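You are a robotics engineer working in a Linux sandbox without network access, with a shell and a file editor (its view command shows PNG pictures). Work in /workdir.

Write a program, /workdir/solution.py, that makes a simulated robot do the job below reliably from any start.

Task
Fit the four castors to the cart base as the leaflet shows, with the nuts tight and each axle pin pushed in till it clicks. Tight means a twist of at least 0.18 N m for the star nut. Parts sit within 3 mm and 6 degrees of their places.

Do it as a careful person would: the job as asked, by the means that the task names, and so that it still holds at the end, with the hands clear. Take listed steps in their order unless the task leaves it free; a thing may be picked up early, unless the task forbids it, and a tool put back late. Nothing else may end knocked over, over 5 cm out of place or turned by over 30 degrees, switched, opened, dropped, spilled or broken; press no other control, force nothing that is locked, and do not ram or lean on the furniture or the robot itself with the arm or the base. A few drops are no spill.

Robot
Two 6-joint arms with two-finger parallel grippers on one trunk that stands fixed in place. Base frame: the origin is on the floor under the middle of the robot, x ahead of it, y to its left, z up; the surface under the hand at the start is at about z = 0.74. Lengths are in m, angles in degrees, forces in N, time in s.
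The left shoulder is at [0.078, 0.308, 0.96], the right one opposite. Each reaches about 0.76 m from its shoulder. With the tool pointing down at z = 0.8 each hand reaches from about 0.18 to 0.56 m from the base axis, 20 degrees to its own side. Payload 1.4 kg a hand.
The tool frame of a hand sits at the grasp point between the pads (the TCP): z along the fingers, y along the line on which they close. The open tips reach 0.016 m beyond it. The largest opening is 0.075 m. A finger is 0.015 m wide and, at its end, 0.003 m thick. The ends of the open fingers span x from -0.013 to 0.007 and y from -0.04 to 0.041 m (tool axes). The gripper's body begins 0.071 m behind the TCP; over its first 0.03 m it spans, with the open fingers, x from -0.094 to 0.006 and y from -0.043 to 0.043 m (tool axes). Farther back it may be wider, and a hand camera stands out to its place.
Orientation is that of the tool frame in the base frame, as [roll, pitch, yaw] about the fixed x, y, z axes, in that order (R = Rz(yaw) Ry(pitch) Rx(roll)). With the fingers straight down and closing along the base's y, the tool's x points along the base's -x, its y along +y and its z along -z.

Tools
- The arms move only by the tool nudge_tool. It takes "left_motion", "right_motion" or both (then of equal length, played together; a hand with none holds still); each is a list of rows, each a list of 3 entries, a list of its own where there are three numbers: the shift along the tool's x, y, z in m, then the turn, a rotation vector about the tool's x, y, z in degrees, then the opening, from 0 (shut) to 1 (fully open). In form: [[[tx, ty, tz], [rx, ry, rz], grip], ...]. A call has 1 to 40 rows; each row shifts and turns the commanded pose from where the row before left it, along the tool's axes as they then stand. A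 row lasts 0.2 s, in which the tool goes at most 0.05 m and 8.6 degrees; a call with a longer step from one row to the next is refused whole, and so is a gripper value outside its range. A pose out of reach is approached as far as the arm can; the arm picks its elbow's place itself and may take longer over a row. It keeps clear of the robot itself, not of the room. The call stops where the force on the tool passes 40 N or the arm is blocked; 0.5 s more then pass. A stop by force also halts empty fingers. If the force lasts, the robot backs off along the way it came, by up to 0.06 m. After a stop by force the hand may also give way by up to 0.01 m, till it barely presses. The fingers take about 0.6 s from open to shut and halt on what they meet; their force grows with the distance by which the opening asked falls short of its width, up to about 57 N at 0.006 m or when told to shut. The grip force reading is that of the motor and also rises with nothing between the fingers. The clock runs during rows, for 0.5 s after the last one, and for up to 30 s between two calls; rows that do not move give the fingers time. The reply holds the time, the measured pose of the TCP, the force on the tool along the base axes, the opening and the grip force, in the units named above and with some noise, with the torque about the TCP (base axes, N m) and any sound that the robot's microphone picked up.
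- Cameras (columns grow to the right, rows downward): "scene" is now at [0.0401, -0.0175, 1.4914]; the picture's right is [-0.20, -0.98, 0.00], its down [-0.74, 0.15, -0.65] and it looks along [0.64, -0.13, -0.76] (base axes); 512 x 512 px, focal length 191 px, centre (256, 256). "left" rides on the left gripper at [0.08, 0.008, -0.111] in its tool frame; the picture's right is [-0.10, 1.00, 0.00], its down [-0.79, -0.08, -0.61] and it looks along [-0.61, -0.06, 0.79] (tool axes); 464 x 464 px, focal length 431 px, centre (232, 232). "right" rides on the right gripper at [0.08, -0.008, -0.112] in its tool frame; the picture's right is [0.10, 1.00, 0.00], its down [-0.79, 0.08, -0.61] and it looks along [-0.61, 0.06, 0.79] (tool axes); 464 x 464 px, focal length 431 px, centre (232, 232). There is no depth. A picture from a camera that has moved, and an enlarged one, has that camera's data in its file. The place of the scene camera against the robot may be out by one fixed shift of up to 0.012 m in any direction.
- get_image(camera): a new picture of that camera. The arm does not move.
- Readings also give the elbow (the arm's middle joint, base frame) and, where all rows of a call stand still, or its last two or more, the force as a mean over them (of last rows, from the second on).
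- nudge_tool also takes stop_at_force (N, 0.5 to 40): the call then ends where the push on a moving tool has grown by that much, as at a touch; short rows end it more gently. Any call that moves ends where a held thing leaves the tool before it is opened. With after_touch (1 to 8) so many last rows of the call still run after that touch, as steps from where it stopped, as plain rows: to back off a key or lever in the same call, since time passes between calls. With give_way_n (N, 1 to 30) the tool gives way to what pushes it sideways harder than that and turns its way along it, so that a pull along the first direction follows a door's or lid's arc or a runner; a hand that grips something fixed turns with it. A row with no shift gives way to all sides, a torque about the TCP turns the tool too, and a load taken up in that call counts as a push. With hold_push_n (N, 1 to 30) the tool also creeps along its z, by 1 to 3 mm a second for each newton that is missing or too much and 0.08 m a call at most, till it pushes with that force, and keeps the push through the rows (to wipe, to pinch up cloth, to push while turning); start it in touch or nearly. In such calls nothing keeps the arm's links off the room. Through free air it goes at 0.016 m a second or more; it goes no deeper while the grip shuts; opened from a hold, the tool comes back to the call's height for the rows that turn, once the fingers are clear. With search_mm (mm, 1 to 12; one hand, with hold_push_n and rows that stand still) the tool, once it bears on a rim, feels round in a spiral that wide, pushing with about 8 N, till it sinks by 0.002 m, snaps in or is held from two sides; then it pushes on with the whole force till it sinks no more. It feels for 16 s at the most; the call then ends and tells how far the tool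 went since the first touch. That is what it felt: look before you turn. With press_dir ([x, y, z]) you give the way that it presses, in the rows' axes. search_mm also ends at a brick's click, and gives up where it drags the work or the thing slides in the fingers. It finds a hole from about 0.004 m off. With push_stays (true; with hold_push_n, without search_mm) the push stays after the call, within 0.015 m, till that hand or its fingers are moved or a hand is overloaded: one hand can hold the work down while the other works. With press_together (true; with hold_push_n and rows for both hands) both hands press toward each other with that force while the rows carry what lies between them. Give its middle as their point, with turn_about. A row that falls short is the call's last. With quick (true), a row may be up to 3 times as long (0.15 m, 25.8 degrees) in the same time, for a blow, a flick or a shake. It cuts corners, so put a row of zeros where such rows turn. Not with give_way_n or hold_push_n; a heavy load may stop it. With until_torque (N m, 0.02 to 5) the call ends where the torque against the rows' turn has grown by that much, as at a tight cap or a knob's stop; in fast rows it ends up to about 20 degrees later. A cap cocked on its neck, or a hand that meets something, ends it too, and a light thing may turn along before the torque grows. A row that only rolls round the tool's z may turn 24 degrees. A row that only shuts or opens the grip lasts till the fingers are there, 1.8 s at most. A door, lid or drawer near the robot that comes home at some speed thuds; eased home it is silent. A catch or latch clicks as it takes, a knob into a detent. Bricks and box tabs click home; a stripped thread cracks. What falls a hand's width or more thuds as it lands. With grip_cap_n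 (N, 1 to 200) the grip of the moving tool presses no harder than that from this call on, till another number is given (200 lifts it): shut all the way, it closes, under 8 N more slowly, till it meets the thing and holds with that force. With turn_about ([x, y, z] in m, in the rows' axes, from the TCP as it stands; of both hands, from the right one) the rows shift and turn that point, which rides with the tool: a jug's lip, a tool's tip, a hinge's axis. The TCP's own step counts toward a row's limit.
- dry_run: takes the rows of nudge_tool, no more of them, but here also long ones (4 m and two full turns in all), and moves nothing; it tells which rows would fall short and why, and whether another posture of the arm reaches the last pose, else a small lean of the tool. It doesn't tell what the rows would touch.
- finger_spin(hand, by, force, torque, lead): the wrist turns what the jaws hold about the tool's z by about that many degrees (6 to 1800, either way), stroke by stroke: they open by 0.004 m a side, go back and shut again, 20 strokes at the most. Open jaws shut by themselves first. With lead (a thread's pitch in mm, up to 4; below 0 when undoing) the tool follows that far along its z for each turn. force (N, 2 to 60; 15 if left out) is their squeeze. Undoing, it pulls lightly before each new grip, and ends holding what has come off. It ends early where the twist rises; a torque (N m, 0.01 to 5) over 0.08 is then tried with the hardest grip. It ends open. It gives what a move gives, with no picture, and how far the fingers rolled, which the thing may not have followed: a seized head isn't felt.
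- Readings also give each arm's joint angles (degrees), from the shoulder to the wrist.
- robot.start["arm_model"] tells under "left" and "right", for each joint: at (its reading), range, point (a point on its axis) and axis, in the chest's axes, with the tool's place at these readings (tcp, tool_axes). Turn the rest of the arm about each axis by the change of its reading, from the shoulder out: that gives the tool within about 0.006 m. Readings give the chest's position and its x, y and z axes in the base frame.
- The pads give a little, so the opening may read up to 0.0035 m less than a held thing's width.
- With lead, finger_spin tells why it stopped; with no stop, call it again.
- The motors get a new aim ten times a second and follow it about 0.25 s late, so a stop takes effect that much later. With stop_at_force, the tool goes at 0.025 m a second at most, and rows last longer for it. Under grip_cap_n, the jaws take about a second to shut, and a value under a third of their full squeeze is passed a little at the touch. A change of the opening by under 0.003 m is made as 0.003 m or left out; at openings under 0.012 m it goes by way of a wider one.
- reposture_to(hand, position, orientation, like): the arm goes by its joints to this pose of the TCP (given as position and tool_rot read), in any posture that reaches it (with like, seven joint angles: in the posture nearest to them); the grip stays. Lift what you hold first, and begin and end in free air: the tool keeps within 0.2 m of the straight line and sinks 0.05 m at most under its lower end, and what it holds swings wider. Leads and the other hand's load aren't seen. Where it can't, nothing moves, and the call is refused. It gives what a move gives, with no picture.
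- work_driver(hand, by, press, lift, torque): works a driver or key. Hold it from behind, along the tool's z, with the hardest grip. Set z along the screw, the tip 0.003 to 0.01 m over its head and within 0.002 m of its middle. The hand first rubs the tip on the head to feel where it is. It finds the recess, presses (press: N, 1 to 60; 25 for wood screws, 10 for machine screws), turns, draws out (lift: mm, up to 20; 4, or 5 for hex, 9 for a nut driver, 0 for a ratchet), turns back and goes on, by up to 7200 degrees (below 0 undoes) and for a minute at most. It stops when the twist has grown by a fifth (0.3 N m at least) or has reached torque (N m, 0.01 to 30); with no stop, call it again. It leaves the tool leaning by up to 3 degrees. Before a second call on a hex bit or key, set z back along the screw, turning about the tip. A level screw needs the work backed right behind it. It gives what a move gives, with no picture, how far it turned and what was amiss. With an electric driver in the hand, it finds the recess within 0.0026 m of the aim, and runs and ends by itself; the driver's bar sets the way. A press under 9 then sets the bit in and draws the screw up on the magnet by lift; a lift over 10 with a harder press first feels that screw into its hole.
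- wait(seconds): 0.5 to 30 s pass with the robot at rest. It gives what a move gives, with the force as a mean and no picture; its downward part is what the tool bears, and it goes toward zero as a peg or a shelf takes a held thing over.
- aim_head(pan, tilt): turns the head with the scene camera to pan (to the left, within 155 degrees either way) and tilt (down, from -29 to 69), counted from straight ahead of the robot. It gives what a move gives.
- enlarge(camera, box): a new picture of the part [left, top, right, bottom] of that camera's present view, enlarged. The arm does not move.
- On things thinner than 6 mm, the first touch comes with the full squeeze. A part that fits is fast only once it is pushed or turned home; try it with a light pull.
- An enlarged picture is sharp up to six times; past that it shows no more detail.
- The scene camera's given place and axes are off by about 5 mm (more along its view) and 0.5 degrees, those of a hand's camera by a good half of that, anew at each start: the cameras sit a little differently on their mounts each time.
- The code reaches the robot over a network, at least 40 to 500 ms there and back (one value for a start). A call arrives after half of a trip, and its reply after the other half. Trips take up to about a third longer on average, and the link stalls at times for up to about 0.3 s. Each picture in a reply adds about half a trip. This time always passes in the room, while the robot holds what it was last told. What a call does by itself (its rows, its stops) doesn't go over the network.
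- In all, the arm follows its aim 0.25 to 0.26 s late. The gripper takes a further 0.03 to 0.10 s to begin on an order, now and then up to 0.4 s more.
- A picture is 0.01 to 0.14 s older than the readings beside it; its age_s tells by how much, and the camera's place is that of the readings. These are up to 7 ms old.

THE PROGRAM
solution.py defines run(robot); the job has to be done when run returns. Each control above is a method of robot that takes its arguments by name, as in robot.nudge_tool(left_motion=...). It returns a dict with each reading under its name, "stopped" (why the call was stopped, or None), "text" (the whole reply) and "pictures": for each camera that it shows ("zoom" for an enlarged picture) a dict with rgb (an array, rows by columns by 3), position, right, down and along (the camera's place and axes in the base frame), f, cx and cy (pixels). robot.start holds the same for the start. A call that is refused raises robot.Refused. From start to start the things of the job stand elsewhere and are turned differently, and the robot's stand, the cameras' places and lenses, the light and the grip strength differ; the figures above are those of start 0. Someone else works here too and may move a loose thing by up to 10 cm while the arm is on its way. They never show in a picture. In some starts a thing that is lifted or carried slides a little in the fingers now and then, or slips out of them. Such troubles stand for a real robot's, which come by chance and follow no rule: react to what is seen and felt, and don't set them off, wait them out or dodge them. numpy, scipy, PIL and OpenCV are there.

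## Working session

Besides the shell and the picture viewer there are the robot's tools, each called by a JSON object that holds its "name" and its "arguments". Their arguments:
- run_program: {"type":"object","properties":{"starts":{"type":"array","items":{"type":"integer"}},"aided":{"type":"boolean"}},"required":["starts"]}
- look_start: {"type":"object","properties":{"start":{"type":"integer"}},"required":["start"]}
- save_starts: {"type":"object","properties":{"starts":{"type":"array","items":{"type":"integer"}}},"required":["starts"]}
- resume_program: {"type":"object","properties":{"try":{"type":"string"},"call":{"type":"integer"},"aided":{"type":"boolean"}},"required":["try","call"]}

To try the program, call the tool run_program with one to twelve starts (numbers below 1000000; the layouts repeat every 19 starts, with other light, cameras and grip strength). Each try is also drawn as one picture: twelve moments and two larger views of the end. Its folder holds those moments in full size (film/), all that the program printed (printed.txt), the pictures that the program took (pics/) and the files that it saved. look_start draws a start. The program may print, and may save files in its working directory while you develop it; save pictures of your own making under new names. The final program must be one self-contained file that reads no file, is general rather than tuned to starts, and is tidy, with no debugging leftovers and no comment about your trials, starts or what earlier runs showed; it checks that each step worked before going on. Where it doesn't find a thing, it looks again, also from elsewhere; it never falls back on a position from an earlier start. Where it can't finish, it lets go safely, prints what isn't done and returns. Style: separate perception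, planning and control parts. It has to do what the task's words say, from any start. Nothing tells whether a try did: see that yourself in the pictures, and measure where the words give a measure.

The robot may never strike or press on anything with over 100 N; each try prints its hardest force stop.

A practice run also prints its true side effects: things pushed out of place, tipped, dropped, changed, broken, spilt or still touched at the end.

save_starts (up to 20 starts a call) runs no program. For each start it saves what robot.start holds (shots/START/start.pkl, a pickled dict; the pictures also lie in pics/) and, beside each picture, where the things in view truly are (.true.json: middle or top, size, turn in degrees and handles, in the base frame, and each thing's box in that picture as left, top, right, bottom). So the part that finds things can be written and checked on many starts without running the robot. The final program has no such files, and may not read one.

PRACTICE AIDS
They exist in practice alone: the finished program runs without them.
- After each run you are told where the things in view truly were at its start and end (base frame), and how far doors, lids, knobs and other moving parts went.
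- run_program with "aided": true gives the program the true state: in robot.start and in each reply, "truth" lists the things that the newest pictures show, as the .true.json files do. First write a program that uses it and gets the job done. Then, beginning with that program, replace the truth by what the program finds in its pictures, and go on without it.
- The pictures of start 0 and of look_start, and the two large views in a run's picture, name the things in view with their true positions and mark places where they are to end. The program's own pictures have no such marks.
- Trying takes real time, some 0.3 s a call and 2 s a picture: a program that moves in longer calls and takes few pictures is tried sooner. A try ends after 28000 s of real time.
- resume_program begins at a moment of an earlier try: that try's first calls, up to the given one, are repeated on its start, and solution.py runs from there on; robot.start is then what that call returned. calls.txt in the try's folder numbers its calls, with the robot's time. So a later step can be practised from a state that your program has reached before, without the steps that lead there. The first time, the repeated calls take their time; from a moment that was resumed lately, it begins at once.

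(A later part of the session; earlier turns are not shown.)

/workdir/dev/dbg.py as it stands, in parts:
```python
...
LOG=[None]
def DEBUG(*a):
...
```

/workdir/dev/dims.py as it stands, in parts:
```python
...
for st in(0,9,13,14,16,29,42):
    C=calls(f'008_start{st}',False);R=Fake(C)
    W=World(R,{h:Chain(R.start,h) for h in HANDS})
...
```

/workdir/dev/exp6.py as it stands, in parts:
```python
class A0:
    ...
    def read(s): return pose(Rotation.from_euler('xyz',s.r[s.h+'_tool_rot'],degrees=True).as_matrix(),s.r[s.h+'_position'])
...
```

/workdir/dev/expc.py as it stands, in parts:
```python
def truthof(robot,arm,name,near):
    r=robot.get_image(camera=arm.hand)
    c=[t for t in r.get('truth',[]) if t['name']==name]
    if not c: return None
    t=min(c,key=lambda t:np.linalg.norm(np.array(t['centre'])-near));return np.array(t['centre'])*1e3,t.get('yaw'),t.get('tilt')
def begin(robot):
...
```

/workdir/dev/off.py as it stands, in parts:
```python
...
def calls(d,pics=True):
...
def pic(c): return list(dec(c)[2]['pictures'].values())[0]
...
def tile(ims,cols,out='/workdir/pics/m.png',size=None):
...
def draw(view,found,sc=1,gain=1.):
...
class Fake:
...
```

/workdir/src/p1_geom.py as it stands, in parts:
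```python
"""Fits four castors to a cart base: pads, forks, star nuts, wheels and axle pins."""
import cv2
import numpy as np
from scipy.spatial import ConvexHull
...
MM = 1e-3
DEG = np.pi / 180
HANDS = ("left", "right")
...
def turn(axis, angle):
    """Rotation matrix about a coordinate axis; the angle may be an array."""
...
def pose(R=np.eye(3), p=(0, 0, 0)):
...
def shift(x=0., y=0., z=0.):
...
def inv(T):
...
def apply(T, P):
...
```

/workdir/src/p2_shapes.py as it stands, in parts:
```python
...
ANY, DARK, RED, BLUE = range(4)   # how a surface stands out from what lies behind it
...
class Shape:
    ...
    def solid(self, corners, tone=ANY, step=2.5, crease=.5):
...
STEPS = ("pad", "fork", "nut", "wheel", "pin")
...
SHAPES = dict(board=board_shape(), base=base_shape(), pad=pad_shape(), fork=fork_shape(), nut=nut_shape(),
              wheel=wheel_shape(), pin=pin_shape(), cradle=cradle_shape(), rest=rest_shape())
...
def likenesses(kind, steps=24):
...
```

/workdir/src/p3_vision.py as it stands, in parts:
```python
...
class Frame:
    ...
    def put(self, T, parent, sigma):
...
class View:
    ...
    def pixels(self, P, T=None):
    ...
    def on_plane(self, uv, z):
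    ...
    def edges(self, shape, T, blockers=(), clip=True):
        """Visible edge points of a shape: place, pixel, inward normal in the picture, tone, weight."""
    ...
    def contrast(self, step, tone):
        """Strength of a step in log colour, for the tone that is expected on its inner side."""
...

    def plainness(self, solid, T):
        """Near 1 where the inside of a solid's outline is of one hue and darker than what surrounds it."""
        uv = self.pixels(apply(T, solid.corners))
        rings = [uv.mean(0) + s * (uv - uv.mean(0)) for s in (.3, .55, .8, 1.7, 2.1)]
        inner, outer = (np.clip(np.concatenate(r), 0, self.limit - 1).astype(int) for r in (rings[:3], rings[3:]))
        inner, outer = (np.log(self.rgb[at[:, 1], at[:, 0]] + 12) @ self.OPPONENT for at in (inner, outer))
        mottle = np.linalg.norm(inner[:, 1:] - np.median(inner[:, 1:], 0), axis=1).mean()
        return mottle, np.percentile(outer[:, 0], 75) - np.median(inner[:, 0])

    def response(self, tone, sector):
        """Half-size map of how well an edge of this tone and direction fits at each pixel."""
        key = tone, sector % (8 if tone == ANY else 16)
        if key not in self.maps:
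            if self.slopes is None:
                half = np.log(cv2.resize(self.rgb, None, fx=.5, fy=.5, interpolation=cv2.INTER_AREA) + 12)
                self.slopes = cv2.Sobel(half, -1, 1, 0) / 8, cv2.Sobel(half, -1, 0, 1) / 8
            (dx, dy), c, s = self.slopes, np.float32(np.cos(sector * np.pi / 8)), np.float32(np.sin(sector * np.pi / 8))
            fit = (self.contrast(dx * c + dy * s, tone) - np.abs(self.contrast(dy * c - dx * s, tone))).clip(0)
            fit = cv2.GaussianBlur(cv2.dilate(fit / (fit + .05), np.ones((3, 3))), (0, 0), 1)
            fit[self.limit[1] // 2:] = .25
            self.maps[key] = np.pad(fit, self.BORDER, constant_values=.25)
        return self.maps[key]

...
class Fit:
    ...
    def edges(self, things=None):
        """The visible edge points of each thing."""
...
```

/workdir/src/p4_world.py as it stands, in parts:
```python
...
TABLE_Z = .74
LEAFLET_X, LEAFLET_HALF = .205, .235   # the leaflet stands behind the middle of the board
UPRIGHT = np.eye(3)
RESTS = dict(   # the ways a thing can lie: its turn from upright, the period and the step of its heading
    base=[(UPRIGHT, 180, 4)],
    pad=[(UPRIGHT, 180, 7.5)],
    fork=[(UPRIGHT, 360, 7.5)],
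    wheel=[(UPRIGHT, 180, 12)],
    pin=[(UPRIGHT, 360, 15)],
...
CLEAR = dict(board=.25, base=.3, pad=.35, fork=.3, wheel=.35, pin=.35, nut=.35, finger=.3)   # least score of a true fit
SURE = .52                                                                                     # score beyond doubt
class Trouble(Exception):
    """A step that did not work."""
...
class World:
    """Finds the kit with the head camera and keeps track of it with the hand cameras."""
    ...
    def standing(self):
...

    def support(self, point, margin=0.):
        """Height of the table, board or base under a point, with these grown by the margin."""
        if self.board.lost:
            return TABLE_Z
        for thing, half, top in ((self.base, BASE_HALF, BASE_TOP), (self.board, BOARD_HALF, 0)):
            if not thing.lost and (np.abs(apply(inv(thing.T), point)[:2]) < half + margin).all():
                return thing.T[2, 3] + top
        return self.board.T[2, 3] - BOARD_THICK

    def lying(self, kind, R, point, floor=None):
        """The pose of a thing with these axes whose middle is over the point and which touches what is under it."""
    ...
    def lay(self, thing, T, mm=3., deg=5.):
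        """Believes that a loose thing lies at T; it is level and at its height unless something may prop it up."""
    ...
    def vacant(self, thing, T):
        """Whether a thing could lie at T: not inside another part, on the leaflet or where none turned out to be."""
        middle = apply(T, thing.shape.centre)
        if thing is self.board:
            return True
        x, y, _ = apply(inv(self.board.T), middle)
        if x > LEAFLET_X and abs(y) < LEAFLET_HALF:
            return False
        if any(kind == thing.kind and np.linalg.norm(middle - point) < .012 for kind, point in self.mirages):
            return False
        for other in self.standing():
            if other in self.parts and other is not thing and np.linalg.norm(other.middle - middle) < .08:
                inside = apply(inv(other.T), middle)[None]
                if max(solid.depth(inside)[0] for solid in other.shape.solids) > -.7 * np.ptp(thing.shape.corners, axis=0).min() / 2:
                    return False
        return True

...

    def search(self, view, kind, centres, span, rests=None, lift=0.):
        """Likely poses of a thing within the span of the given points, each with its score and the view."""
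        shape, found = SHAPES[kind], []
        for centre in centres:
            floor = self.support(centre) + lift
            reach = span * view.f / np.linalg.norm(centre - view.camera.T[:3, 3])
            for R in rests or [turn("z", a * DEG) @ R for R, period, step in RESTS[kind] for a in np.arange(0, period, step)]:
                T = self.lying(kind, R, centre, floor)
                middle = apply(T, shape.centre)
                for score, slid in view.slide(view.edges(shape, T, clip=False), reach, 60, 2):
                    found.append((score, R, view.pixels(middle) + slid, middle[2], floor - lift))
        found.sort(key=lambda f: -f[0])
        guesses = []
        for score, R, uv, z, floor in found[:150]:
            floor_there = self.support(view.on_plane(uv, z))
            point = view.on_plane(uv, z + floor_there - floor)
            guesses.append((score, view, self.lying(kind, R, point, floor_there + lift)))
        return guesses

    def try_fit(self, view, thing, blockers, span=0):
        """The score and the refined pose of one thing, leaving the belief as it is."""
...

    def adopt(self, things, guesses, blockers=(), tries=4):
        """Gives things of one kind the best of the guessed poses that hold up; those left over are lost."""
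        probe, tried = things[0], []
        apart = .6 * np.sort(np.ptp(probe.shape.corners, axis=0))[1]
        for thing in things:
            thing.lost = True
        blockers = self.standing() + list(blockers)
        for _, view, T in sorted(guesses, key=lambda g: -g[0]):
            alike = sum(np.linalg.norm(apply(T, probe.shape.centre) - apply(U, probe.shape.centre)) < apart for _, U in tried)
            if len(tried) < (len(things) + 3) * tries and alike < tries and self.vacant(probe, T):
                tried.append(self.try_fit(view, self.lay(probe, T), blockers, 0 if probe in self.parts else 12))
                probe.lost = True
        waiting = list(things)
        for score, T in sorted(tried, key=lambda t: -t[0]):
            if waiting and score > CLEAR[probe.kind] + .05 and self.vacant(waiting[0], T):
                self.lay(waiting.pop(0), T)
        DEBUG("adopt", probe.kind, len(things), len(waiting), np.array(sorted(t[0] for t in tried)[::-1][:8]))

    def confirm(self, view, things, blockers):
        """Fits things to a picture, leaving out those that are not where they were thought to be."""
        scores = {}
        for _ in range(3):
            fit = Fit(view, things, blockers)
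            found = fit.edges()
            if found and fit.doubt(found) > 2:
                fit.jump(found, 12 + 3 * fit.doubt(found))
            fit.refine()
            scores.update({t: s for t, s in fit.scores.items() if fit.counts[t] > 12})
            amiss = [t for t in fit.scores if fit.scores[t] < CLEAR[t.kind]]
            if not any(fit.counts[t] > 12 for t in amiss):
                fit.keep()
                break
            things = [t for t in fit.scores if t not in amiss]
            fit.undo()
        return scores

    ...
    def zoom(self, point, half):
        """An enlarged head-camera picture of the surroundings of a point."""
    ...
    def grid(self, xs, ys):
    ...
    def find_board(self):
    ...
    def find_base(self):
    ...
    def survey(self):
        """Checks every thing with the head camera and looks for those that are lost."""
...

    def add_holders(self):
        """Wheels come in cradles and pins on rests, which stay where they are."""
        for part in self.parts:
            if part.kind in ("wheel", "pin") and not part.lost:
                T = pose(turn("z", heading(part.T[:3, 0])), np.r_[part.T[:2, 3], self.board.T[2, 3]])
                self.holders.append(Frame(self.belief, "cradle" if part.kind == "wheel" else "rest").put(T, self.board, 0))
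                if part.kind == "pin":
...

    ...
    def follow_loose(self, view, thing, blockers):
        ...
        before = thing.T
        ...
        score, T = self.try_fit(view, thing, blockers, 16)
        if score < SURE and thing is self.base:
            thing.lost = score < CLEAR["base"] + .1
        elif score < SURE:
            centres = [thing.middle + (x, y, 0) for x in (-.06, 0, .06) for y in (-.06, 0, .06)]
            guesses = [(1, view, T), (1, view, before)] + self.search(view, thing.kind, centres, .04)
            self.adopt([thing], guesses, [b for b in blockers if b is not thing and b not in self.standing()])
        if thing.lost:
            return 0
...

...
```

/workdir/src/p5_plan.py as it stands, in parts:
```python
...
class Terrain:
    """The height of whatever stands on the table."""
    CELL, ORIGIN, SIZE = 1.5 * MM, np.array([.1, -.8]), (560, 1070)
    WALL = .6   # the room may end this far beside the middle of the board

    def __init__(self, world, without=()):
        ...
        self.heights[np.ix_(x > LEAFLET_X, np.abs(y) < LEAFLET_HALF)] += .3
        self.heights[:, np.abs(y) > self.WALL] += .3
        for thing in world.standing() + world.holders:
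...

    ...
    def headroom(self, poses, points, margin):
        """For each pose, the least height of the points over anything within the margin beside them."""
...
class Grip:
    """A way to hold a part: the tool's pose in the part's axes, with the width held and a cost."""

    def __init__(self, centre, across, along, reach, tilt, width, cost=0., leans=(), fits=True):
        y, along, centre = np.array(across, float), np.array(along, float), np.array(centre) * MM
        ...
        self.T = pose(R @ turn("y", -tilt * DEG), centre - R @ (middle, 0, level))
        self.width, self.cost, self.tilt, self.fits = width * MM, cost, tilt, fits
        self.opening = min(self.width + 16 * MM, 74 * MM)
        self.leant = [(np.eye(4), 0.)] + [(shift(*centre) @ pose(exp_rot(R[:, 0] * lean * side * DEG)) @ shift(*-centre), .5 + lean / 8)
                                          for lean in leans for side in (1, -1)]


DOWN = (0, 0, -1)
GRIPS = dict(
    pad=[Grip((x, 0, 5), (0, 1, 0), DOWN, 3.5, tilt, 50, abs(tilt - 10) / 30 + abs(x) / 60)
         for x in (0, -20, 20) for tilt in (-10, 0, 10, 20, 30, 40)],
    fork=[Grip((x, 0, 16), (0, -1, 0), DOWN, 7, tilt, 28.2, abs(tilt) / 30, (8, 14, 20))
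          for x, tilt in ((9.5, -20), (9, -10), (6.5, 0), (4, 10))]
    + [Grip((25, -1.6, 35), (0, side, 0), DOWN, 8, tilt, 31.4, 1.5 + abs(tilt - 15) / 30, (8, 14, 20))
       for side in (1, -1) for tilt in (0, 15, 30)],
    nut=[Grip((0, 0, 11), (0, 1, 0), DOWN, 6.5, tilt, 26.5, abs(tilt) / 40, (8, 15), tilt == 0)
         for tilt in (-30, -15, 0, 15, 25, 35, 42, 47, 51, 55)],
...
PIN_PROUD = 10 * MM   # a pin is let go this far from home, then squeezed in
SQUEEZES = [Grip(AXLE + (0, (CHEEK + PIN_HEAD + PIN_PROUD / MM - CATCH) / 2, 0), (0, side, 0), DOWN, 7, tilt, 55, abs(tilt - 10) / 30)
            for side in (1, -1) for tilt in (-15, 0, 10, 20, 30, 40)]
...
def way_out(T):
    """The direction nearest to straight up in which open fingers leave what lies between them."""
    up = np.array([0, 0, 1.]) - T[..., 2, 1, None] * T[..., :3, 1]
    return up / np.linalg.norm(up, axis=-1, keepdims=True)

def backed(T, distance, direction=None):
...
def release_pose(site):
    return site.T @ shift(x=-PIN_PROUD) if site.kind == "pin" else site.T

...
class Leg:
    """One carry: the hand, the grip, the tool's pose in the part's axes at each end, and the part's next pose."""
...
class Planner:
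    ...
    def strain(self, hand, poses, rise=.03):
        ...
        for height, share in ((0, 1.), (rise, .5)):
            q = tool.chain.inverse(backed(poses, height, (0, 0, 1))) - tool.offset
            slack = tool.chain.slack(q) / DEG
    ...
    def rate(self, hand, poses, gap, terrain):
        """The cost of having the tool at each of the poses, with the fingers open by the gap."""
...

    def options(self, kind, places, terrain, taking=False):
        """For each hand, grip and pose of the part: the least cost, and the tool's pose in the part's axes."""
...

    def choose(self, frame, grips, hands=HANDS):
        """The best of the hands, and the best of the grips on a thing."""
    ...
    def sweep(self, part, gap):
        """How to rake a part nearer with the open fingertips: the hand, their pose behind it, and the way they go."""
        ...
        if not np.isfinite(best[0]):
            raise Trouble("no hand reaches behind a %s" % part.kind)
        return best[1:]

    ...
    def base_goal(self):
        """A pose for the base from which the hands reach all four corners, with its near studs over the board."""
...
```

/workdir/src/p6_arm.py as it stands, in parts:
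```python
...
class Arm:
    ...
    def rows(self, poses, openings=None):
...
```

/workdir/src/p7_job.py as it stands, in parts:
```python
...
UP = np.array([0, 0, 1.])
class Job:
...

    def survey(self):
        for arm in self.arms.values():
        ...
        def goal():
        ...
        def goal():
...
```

View /workdir/pics/m.png

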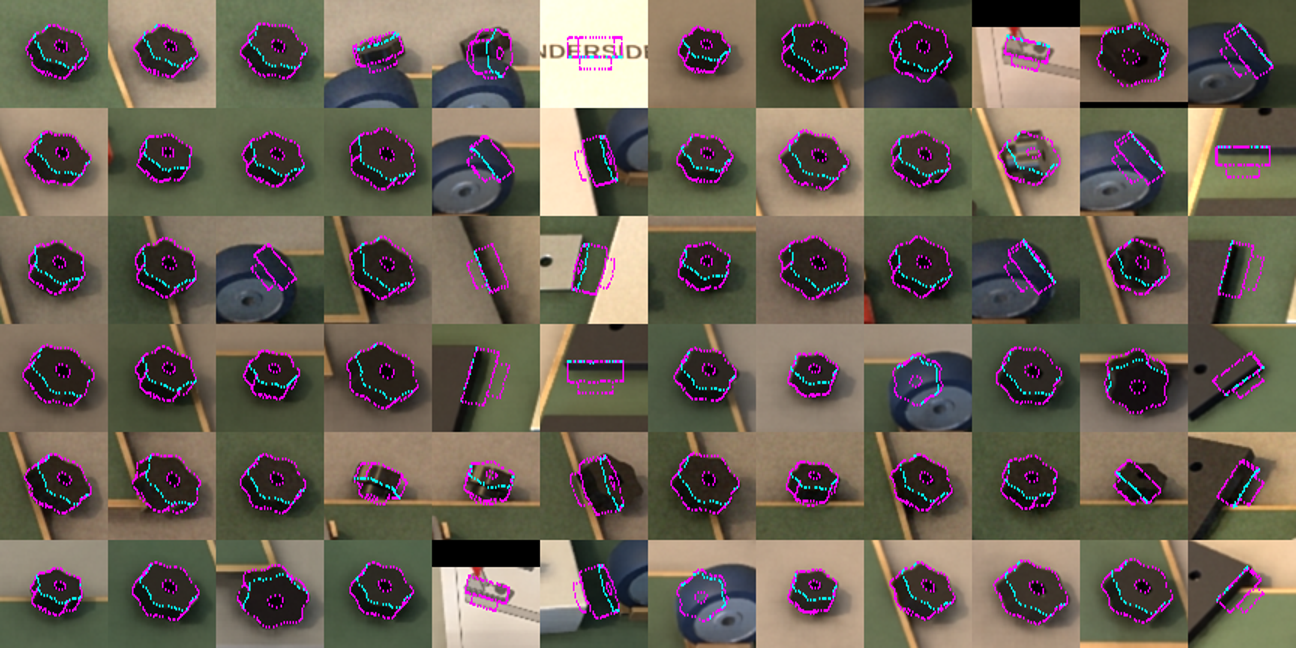

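```bash
cd /workdir && python3 - <<'E'
import re
s=open('/workdir/src/p3_vision.py').read()
a=s.index('    def plainness(');b=s.index('    def response(')
s=s[:a]+'''    def darkness(self, solid, T, others):
        """The share of a solid's outline that is filled with black which none of the other things accounts for."""
        uv = self.pixels(apply(T, solid.corners))
        rings = [uv.mean(0) + s * (uv - uv.mean(0)) for s in (.3, .55, .8, 1.6, 2, 2.4)]
        inner, outer = (np.clip(np.concatenate(r), 0, self.limit - 1).astype(int) for r in (rings[:3], rings[3:]))
        black, around = (self.contrast(np.log(self.rgb[at[:, 1], at[:, 0]] + 12), DARK) for at in (inner, outer))
        taken = np.zeros(self.rgb.shape[:2], np.uint8)
        for other in others:
            for piece in other.shape.solids:
                cv2.fillConvexPoly(taken, cv2.convexHull(self.pixels(apply(other.T, piece.corners)).astype(np.int32)), 1)
        return np.mean((black > np.percentile(around, 55) + .12) & (taken[inner[:, 1], inner[:, 0]] == 0))

'''+s[b:]
open('/workdir/src/p3_vision.py','w').write(s)
s=open('/workdir/src/p4_world.py').read()
a=s.index('    def adopt(');b=s.index('    def confirm(')
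s=s[:a]+'''    def weigh(self, view, thing, T, blockers):
        """The score and the refined pose of a guess at where a lost thing lies."""
        score, T = self.try_fit(view, self.lay(thing, T), blockers, 0 if thing in self.parts else 12)
        thing.lost = True
        if thing.kind in ("nut", "pad"):
            score *= min(1, .3 + 1.2 * view.darkness(thing.shape.solids[0], T, [b for b in blockers if b in self.parts]))
        return score, T

    def adopt(self, things, guesses, blockers=(), tries=4):
        """Gives things of one kind the best of the guessed poses that hold up; those left over are lost."""
        probe, spots = things[0], []
        apart = .6 * np.sort(np.ptp(probe.shape.corners, axis=0))[1]
        for thing in things:
            thing.lost = True
        blockers = self.standing() + list(blockers)
        for _, view, T in sorted(guesses, key=lambda g: -g[0]):
            middle = apply(T, probe.shape.centre)
            spot = next((s for s in spots if np.linalg.norm(middle - s[0]) < apart), None)
            if self.vacant(probe, T) and (len(spot[2]) < tries if spot else len(spots) < len(things) + 6):
                if not spot:
                    spots.append((middle, view, []))
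                (spot or spots[-1])[2].append(self.weigh(view, probe, T, blockers))
        spots.sort(key=lambda s: -max(score for score, _ in s[2]))
        for _, view, tried in spots[:len(things) + 2] if probe in self.parts else []:
            score, T = max(tried, key=lambda t: t[0])
            if .2 < score < SURE + .1:
                closer = self.search(view, probe.kind, [apply(T, probe.shape.centre)], apart, ways=ALL_RESTS)
                tried += [self.weigh(view, probe, U, blockers) for _, _, U in closer[:30]]
        tried, waiting = sorted((t for spot in spots for t in spot[2]), key=lambda t: -t[0]), list(things)
        for score, T in tried:
            if waiting and score > CLEAR[probe.kind] + .05 and self.vacant(waiting[0], T):
                self.lay(waiting.pop(0), T).score = score
        DEBUG("adopt", probe.kind, len(things), len(waiting), np.array([max(t[0] for t in s[2]) for s in spots]))

'''+s[b:]
a=s.index('RESTS = dict(');b=s.index('CLEAR = ')
s=s[:a]+'''RESTS = dict(   # the usual ways a thing lies: its turn from upright, the period and the step of its heading
    base=[(UPRIGHT, 180, 4)],
    pad=[(UPRIGHT, 180, 7.5)],
    fork=[(UPRIGHT, 360, 7.5)],
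    wheel=[(UPRIGHT, 180, 12)],
    pin=[(UPRIGHT, 360, 15)],
    nut=[(UPRIGHT, 60, 15), (turn("x", 53 * DEG), 360, 20)])
FALLEN = dict(
    base=[], pad=[],
    fork=[(turn("x", 91 * DEG), 360, 10), (turn("x", -96 * DEG), 360, 10), (turn("y", -147 * DEG), 360, 10)],
    wheel=[(turn("x", 90 * DEG), 1, 1)],
    pin=[(turn("y", 13 * DEG), 360, 15), (turn("y", -90 * DEG), 1, 1)],
    nut=[(turn("x", 180 * DEG), 60, 15), (turn("x", 90 * DEG), 360, 20)])
ALL_RESTS = {kind: RESTS[kind] + FALLEN[kind] for kind in RESTS}
'''+s[b:]
s=s.replace("rests=None, lift=0.):","rests=None, lift=0., ways=RESTS):").replace("for R, period, step in RESTS[kind] for a","for R, period, step in ways[kind] for a")
open('/workdir/src/p4_world.py','w').write(s)
E
cat > /tmp/n.py <<'E'
exec(open('/workdir/dev/off.py').read())
ims=[];LOG[:]=[open('/dev/null','w'),type('N',(),dict(n=0))]
tf=World.weigh
for d in sys.argv[2:]:
    C=calls('008_start'+d,False);F=Fake(C);F.queue=[C[4]];F.aim_head=lambda **k:0
    J=Job(F);W=J.world;T_=[]
    def spy(self,view,thing,T,bl):
        s,T=tf(self,view,thing,T,bl)
        if thing.kind=='nut' and self.vacant(thing,T): T_.append((s,T,view,view.darkness(SHAPES['nut'].solids[0],T,[b for b in bl if b in self.parts])))
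        return s,T
    World.weigh=spy
    t=time.time();W.survey();seen=[];out=[]
    for s,T,view,dk in sorted(T_,key=lambda t:-t[0]):
        m=apply(T,SHAPES['nut'].centre)
        if any(np.linalg.norm(m-x)<.018 for x in seen) or len(seen)>5: continue
        seen.append(m)
        out.append('(%.2f %.2f %.0f|%d) %.2f d%.1f'%(m[0],m[1],(m[2]-W.board.T[2,3])*1e3,np.arccos(T[2,2])/DEG,s,dk))
        u,v=view.pixels(m).astype(int);im=draw(view,[view.edges(SHAPES['nut'],T)],1,1.6)
        ims.append(np.pad(im,((60,60),(60,60),(0,0)))[v+60-36:v+60+36,u+60-36:u+60+36])
    ims+=[np.zeros((72,72,3),np.uint8)]*(6-len(seen))
    print(d,'%.0fs'%(time.time()-t),'lost',sum(p.lost for p in W.parts),' '.join(out[2:]))
tile(ims,6,sys.argv[1])
E
cat > /tmp/two.sh <<'E'
(python3 /tmp/n.py /tmp/a.png 0 1 2 7 9 12 > /tmp/a.txt &  python3 /tmp/n.py /tmp/b.png 13 14 16 18 29 42 > /tmp/b.txt; wait); cat /tmp/a.txt /tmp/b.txt; python3 -c "
from PIL import Image;import numpy as np
a=np.hstack([np.array(Image.open(f))[:,144:] for f in ('/tmp/a.png','/tmp/b.png')]);Image.fromarray(a).resize((864,648),Image.BICUBIC).save('/workdir/pics/m.png')"
E
bash /tmp/two.sh
```

```text
0 16s lost 0 (0.47 -0.47 8|0) 0.71 d1.0 (0.71 -0.33 0|42) 0.68 d1.0 (0.70 -0.33 13|48) 0.53 d0.8 (0.40 -0.39 12|55) 0.40 d0.9
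1 15s lost 0 (0.53 -0.46 8|0) 0.70 d1.0 (0.38 -0.44 8|0) 0.64 d1.0 (0.64 -0.28 11|47) 0.37 d0.9 (0.56 -0.28 11|55) 0.34 d0.9
2 18s lost 1 (0.37 -0.38 -2|7) 0.64 d1.0 (0.45 -0.06 11|88) 0.49 d1.0 (0.68 0.38 9|56) 0.31 d0.5 (0.48 0.39 11|60) 0.28 d0.4
7 14s lost 0 (0.66 -0.34 8|0) 0.70 d1.0 (0.33 -0.44 -1|0) 0.69 d1.0 (0.40 0.34 10|62) 0.31 d0.5 (0.48 0.34 10|62) 0.30 d0.4
9 16s lost 0 (0.43 -0.39 8|0) 0.70 d1.0 (0.71 -0.38 3|51) 0.58 d0.9 (0.40 -0.46 12|46) 0.39 d1.0 (0.63 -0.25 11|50) 0.34 d0.5
12 15s lost 0 (0.35 -0.47 3|51) 0.69 d1.0 (0.48 -0.39 8|0) 0.67 d1.0 (0.80 0.20 1|48) 0.53 d0.9 (0.81 0.21 5|92) 0.43 d0.9
13 17s lost 0 (0.44 -0.27 8|0) 0.60 d1.0 (0.33 -0.46 0|59) 0.59 d1.0 (0.78 0.21 2|47) 0.49 d0.9 (0.79 0.23 5|91) 0.37 d0.9
14 14s lost 0 (0.50 -0.43 8|0) 0.66 d1.0 (0.54 -0.49 3|85) 0.43 d1.0 (0.45 0.38 10|59) 0.20 d0.3 (0.67 -0.28 11|54) 0.20 d0.0
16 19s lost 0 (0.41 -0.33 8|0) 0.64 d1.0 (0.50 -0.44 4|49) 0.44 d1.0 (0.39 -0.29 12|53) 0.37 d0.9 (0.49 0.33 10|63) 0.30 d0.5
18 17s lost 0 (0.42 -0.36 8|0) 0.67 d1.0 (0.34 -0.32 2|52) 0.59 d1.0 (0.33 0.39 2|58) 0.49 d0.8 (0.40 0.37 10|59) 0.41 d1.0
29 16s lost 1 (0.47 -0.38 -1|7) 0.72 d1.0 (0.51 -0.29 8|0) 0.67 d1.0 (0.70 0.40 3|55) 0.50 d0.5 (0.68 -0.32 11|52) 0.48 d1.0
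42 15s lost 0 (0.36 -0.51 -1|0) 0.68 d1.0 (0.37 -0.44 8|0) 0.62 d1.0 (0.69 0.30 12|49) 0.28 d0.4 (0.68 -0.25 10|53) 0.22 d0.0
```

View /workdir/pics/m.png

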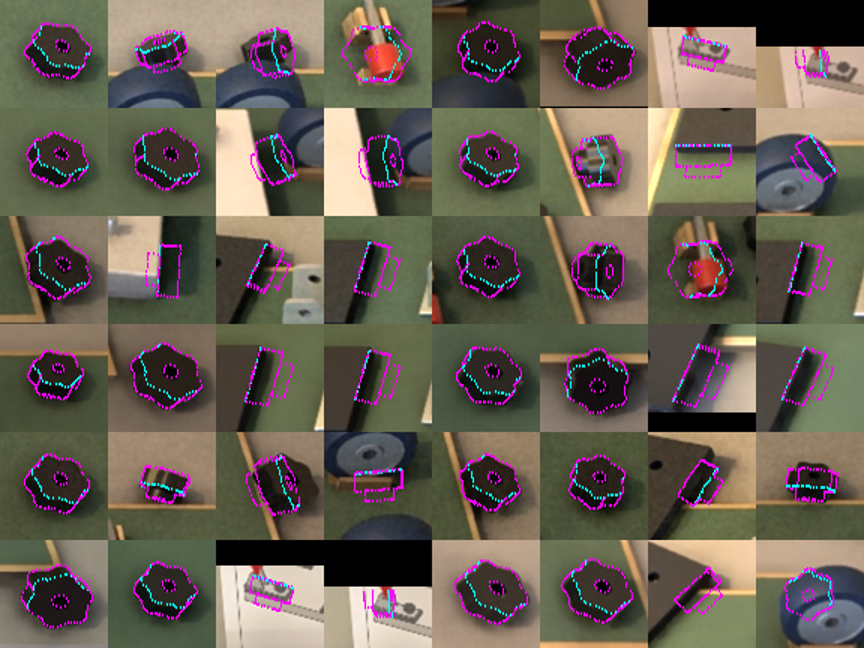

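```bash
cd /workdir && cat > /tmp/v.py <<'E'
exec(open('/workdir/dev/off.py').read())
C=calls('008_start2');tile([np.clip(pic(c)['rgb']*1.5,0,255).astype(np.uint8) for c in C[7:9]],2,size=450)
E
python3 /tmp/v.py
```

```text
(no output)
```

View /workdir/pics/m.png

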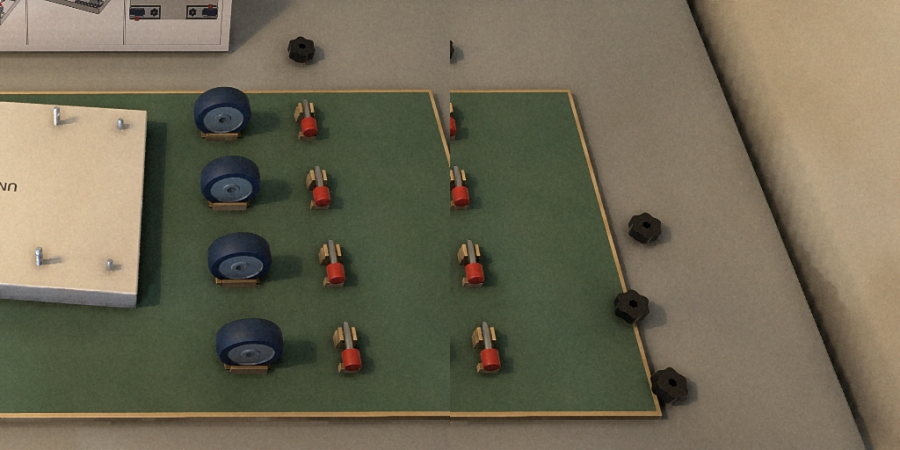

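```bash
cd /workdir && cp -r src src_c3 && python3 - <<'E'
s=open('/workdir/src/p4_world.py').read()
s=s.replace('if thing.kind in ("nut", "pad"):','if thing.kind == "nut":')
s=s.replace("LEAFLET_X, LEAFLET_HALF = .205, .235 ","LEAFLET_X, LEAFLET_HALF = .205, .25 ")
s=s.replace("if x > LEAFLET_X and abs(y) < LEAFLET_HALF:","if x > LEAFLET_X and abs(y) < LEAFLET_HALF or not (-.23 < x < .3 and abs(y) < WALL):")
s=s.replace("UPRIGHT = np.eye(3)\n","WALL = .6                              # the room may end this far beside it\nUPRIGHT = np.eye(3)\n")
s=s.replace("def adopt(self, things, guesses, blockers=(), tries=4):","def adopt(self, things, guesses, blockers=(), tries=4, expected=None):")
s=s.replace('''        tried, waiting = sorted((t for spot in spots for t in spot[2]), key=lambda t: -t[0]), list(things)
        for score, T in tried:
''','''
        def merit(trial):
            away = 0 if expected is None else np.linalg.norm(apply(trial[1], probe.shape.centre) - expected)
            return trial[0] - .12 * (away > apart)

        waiting = list(things)
        for score, T in sorted((t for spot in spots for t in spot[2]), key=merit, reverse=True):
''')
a=s.index('    def survey(self):');b=s.index('    def add_holders(')
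s=s[:a]+'''    def scan(self, view, kind, ways, lift=0.):
        """Likely poses of a thing anywhere in a picture."""
        places = (np.arange(4) + .5) / 4
        centres = [view.on_plane(view.limit * (u, v), self.board.T[2, 3]) for u in places for v in places]
        span = .14 * view.limit[0] * np.linalg.norm(centres[0] - view.camera.T[:3, 3]) / view.f
        return self.search(view, kind, centres, span, lift=lift, ways=ways)

    def check(self, views):
        """Fits all that stands to the head camera's pictures; gives the best score of each thing."""
        scores = {}
        for view in views:
            for thing, score in self.confirm(view, self.standing(), self.standing() + self.holders).items():
                scores[thing] = max(score, scores.get(thing, 0))
        return scores

    def survey(self):
        """Checks every thing with the head camera and looks for those that are lost; gives their scores."""
        first = not self.holders
        if self.board.lost:
            self.find_board()
        views = [self.zoom(middle, .23) for middle in self.grid([-.005], (.42, .14, -.14, -.42))]
        for _ in range(2):
            if self.base.lost:
                self.find_base()
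            for thing, score in self.check(views).items():
                thing.lost = thing.parent is self.board and score < CLEAR[thing.kind] + .05
            if not self.base.lost:
                break
        for ways in (RESTS, ALL_RESTS):
            for kind in ("pad", "fork", "wheel", "pin", "nut"):
                lost = [t for t in self.parts if t.kind == kind and t.lost]
                if lost:
                    self.adopt(lost, [g for view in views for g in self.scan(view, kind, ways if first else ALL_RESTS,
                                                                             .007 * (first and kind == "pin"))])
            self.mirages = self.mirages if all(not t.lost for t in self.parts) else []
        scores = self.check(views)
        if first:
            self.add_holders()
        return scores

'''+s[b:]
s=s.replace('''self.search(view, thing.kind, centres, .04)
            self.adopt([thing], guesses, [b for b in blockers if b is not thing and b not in self.standing()])''','''self.search(view, thing.kind, centres, .04, ways=ALL_RESTS)
            self.adopt([thing], guesses, [b for b in blockers if b not in self.standing()], expected=apply(before, thing.shape.centre))''')
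s=s.replace('''        if score < SURE and thing is self.base:
            thing.lost = score < CLEAR["base"] + .1''','''        if score < SURE and thing is self.base:
            thing.lost = score < CLEAR["base"] + .05''')
open('/workdir/src/p4_world.py','w').write(s)

s=open('/workdir/src/p5_plan.py').read()
s=s.replace("    WALL = .6   # the room may end this far beside the middle of the board\n","").replace("self.WALL","WALL")
s=s.replace("width, cost=0., leans=(), fits=True):","width, cost=0., leans=()):").replace("self.width, self.cost, self.tilt, self.fits = width * MM, cost, tilt, fits","self.width, self.cost, self.tilt = width * MM, cost, tilt")
a=s.index("    nut=[Grip(");b=s.index("SQUEEZES = ")
s=s[:a]+'''    nut=[Grip((0, 0, 11), (0, 1, 0), DOWN, 6.5, tilt, 26.5, abs(tilt) / 25, (8, 15)) for tilt in (-30, -15, 0, 15, 25, 35, 42, 50)]
    + [Grip((4, 0, 11), (0, 1, 0), DOWN, 4, tilt, 26.5, 5, (8, 15)) for tilt in (38, 42, 45, 48, 51, 54)],
    wheel=[Grip((0, 0, 0), (1, 0, 0), DOWN, 9, tilt, 53.8, abs(tilt - 15) / 30) for tilt in (-45, -15, 0, 15, 25, 35, 45)],
    pin=[Grip((-7.5, 0, 0), (0, side, 0), DOWN, 4.5, tilt, 14.1, abs(tilt - 15) / 30)
         for side in (1, -1) for tilt in (-40, -15, 0, 10, 20, 30, 40, 50)])
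PIN_PROUD, NUT_PROUD = 10 * MM, 6.4 * MM   # pins and nuts are let go this far from home, then squeezed in or run down
NUT_TURN, NUT_GAP = Grip((0, 0, 11), (0, 1, 0), DOWN, 3.5, 0, 26.5), 40 * MM
'''+s[b:]
s=s.replace('''    return site.T @ shift(x=-PIN_PROUD) if site.kind == "pin" else site.T''','''    return site.T @ shift(-PIN_PROUD * (site.kind == "pin"), 0, NUT_PROUD * (site.kind == "nut"))''')
a=s.index("    def options(");b=s.index("    def choose(")
s=s[:a]+'''    def options(self, kind, grips, hands, places, terrain, taking=False):
        """For each hand, grip and pose of the part: the least cost, and the tool's pose in the part's axes."""
        likes = likenesses(kind, 72 if len(places) == 1 else 24)
        costs = np.zeros((len(hands), len(grips), len(places)))
        locals_ = np.zeros(costs.shape + (4, 4))
        for g, grip in enumerate(grips):
            variants = grip.leant if taking else grip.leant[:1]
            local = np.concatenate([likes @ lean @ grip.T for lean, _ in variants])
            extra = np.repeat([cost for _, cost in variants], len(likes))
            for h, hand in enumerate(hands):
                cost = self.rate(hand, np.array(places)[:, None] @ local, grip.opening, terrain) + extra
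                costs[h, g], locals_[h, g] = cost.min(1) + grip.cost / 2, local[cost.argmin(1)]
        return costs, locals_

    def stopovers(self, part, terrain):
        """Poses in which a part can be put down on the way, on the base or on the board."""
        world, kind = self.world, part.kind
        spots = [apply(world.base.T, (x, y, 0)) for x, y in ((0, 0), (-.04, 0), (.04, 0), (0, .05), (0, -.05), (0, .1), (0, -.1))]
        spots += world.grid((-.13, -.07, 0), (-.39, -.35, .26, .36))
        period = dict(nut=15, pad=180, wheel=180).get(kind, 360)
        places = [world.lying(kind, turn("z", a * DEG), spot) for spot in spots for a in np.arange(0, period, 15)]
        outline = part.shape.rows[::3, :3]
        return [T for T in places if terrain.headroom(T, outline, 12 * MM) > -1 * MM
                and np.ptp([world.support(corner) for corner in apply(T, part.shape.corners[::2])]) < MM]

    def route(self, part, site, hold=None, without=()):
        """The first leg of the cheapest way of a part to a site, or with no site out of the way; None if there is none.

        For a part that is in a hand already, hold is that hand and the grip as it has turned out."""
        kind, terrain = part.kind, Terrain(self.world, [part, *without])
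        hands, grips = ([hold[0]], [hold[1]]) if hold else (HANDS, GRIPS[kind])
        start, takes = (np.zeros((1, 1, 1)), hold[1].T[None, None, None]) if hold else \\
            self.options(kind, grips, hands, [part.T], terrain, taking=True)
        if not np.isfinite(start.min()):
            return None
        places, to_go = [release_pose(site)] if site else [], np.zeros(int(bool(site)))
        costs, leaves = self.options(kind, grips, hands, places, terrain) if site else (start[..., :0], takes[:, :, :0])
        if not site or (start + costs).min() > self.CARRY:
            stops = self.stopovers(part, terrain)
            if stops:
                here, lays = self.options(kind, grips, hands, stops, terrain)
                onward = self.onward(kind, stops, places, terrain) if site else np.zeros(len(stops))
                places, to_go = places + stops, np.r_[to_go, onward]
                costs, leaves = np.concatenate([costs, here], 2), np.concatenate([leaves, lays], 2)
        total = start + costs + to_go
        if not np.isfinite(total).any():
            return None
        h, g, n = np.unravel_index(total.argmin(), total.shape)
        DEBUG("route", kind, site and site.corner, "start %.1f total %.1f" % (start.min(), total.min()), hands[h], "grip", g, grips[g].tilt, n, places[n][:2, 3])
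        return Leg(hands[h], grips[g], takes[h, g, 0], leaves[h, g, n], places[n], bool(site) and n == 0)

    def onward(self, kind, stops, goals, terrain):
        """The cost of getting a part from each of the stopovers to the goal."""
        between, end = (self.options(kind, GRIPS[kind], HANDS, places, terrain)[0] for places in (stops, goals))
        to_go = np.full(len(stops), np.inf)
        for _ in range(3):
            rest = np.minimum(end, (between + to_go).min(2, keepdims=True))
            to_go = self.CARRY + (between + rest).min((0, 1))
        return to_go

    def blocker(self, part, site):
        """A loose neighbour without which a part could be taken, or None."""
        loose = [p for p in self.world.loose() if p is not part and np.linalg.norm(p.middle - part.middle) < .22]
        loose.sort(key=lambda p: np.linalg.norm(p.middle - part.middle))
        for count in (1, 2):
            for group in combinations(loose[:5], count):
                if self.route(part, site, without=group):
                    return min(group, key=lambda p: p.middle[0])

    def arc(self, site):
        """The hand that turns a nut best, and the turns of the nut, clockwise, through which it can go with it."""
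        terrain, best = Terrain(self.world, [site.part]), (np.inf,)
        angles = -np.arange(72) * 10 * DEG
        poses = site.T @ pose(turn("z", angles)) @ NUT_TURN.T
        for hand in HANDS:
            cost = np.maximum(*(self.rate(hand, backed(poses, height, UP), NUT_GAP, terrain) for height in (-2 * MM, NUT_PROUD)))
            for first in range(36):
                for steps in range(4, 19):
                    run = cost[first:first + steps + 1]
                    best = min(best, (54 / steps + run.mean() + run.max() / 2, hand, first, steps))
        if not np.isfinite(best[0]):
            raise Trouble("no hand can turn the nut")
        DEBUG("arc", best)
        return best[1], angles[best[2]], angles[best[2] + best[3]]

'''+s[b:]
s=s.replace("DOWN = (0, 0, -1)","UP, DOWN = np.array([0, 0, 1.]), (0, 0, -1)")
s=s.replace("backed(poses, height, (0, 0, 1))","backed(poses, height, UP)").replace("up = np.array([0, 0, 1.]) - T","up = UP - T")
s=s.replace('''            raise Trouble("no hand reaches behind a %s" % part.kind)
        return best[1:]''','''            return None
        return best[1:]''')
s=s.replace('''                                          for lean in leans for side in (1, -1)]
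''','''                                          for lean in leans for side in (1, -1)]

    def as_held(self, part):
        """This grip as it has turned out, with the part where it is seen in the fingers."""
        grip = copy(self)
        grip.T, grip.cost = inv(part.local), 0.
        return grip
''')
open('/workdir/src/p5_plan.py','w').write(s)
s=open('/workdir/src/p1_geom.py').read()
s=s.replace('import cv2\n','from copy import copy\nfrom itertools import combinations\n\nimport cv2\n')
open('/workdir/src/p1_geom.py','w').write(s)
s=open('/workdir/src/p4_world.py').read()
s=s.replace('''    def support(self, point''','''    def loose(self):
        return [t for t in self.parts if not t.lost and t.parent is self.board]

    def support(self, point''')
open('/workdir/src/p4_world.py','w').write(s)
E
cat > /tmp/s.py <<'E'
exec(open('/workdir/dev/off.py').read())
class L:
    s=''
    def write(l,t): l.s+=t
    def flush(l): pass
LOG[:]=[L(),type('N',(),dict(n=0))]
for d in sys.argv[1:]:
    C=calls('008_start'+d,False);F=Fake(C);F.queue=[C[4]];F.aim_head=lambda **k:0
    J=Job(F);W=J.world;P=J.planner;t=time.time();W.survey()
    out=['%s: %.0fs lost %d'%(d,time.time()-t,sum(p.lost for p in W.parts))]
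    W.lay(W.base,P.base_goal())
    for k in STEPS:
        parts=sorted([p for p in W.parts if p.kind==k and not p.lost],key=lambda p:p.T[0,3]);out.append('|'+k)
        for site,p in zip(sorted([s for s in W.sites if s.kind==k],key=lambda s:(-round(s.T[0,3],1),s.T[1,3])),parts):
            t=time.time();leg=P.route(p,site)
            if leg: out.append('%s%d%s%s'%(leg.hand[0],leg.grip.tilt,'' if leg.final else '+',':'+LOG[0].s.split('total')[-1].split()[0]))
            else:
                sw=P.sweep(p,.04 if k=='pad' else .012);b=P.blocker(p,site)
                out.append('[%.2f %.2f sweep %s blocker %s]'%(*p.T[:2,3],sw and '%.0f'%(np.arccos(-sw[1][2,2])/DEG),b and b.kind))
            if time.time()-t>5: out.append('(%.0fs)'%(time.time()-t))
            p.put(site.T,site.parent,0);site.part=p
            if k=='nut': h,a,b=P.arc(site);out[-1]+='/%s%d'%(h[0],(a-b)/DEG+.5)
    print(' '.join(out),flush=True)
E
sed -i 's/^UP = np.array.*$//' src/p7_job.py
(python3 /tmp/s.py 0 1 2 7 9 12 > /tmp/a.txt 2>&1 &  python3 /tmp/s.py 13 14 16 18 29 42 > /tmp/b.txt 2>&1; wait); cat /tmp/a.txt /tmp/b.txt
```

```text
Traceback (most recent call last):
  File "/tmp/s.py", line 22, in <module>
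    if k=='nut': h,a,b=P.arc(site);out[-1]+='/%s%d'%(h[0],(a-b)/DEG+.5)
                       ~~~~~^^^^^^
  File "/workdir/src/p5_plan.py", line 239, in arc
    raise Trouble("no hand can turn the nut")
Trouble: no hand can turn the nut
13: 22s lost 0 |pad l40:2.9 l10:0.1 l10:0.4 [0.68 0.37 sweep 52 blocker None] |fork l0+:6.1 l0:0.4 l15:2.7 l0:3.6 |nut r25:3.9/r60 r25:1.3/l40 r15:1.1/r170 r48:7.8/l170 |wheel r15:0.0 r25:0.7 r15:0.0 r35:1.1 |pin r10+:6.6 r30:0.7 r10+:6.5 r30:0.8
Traceback (most recent call last):
  File "/tmp/s.py", line 22, in <module>
    if k=='nut': h,a,b=P.arc(site);out[-1]+='/%s%d'%(h[0],(a-b)/DEG+.5)
                       ~~~~~^^^^^^
  File "/workdir/src/p5_plan.py", line 239, in arc
    raise Trouble("no hand can turn the nut")
Trouble: no hand can turn the nut
```

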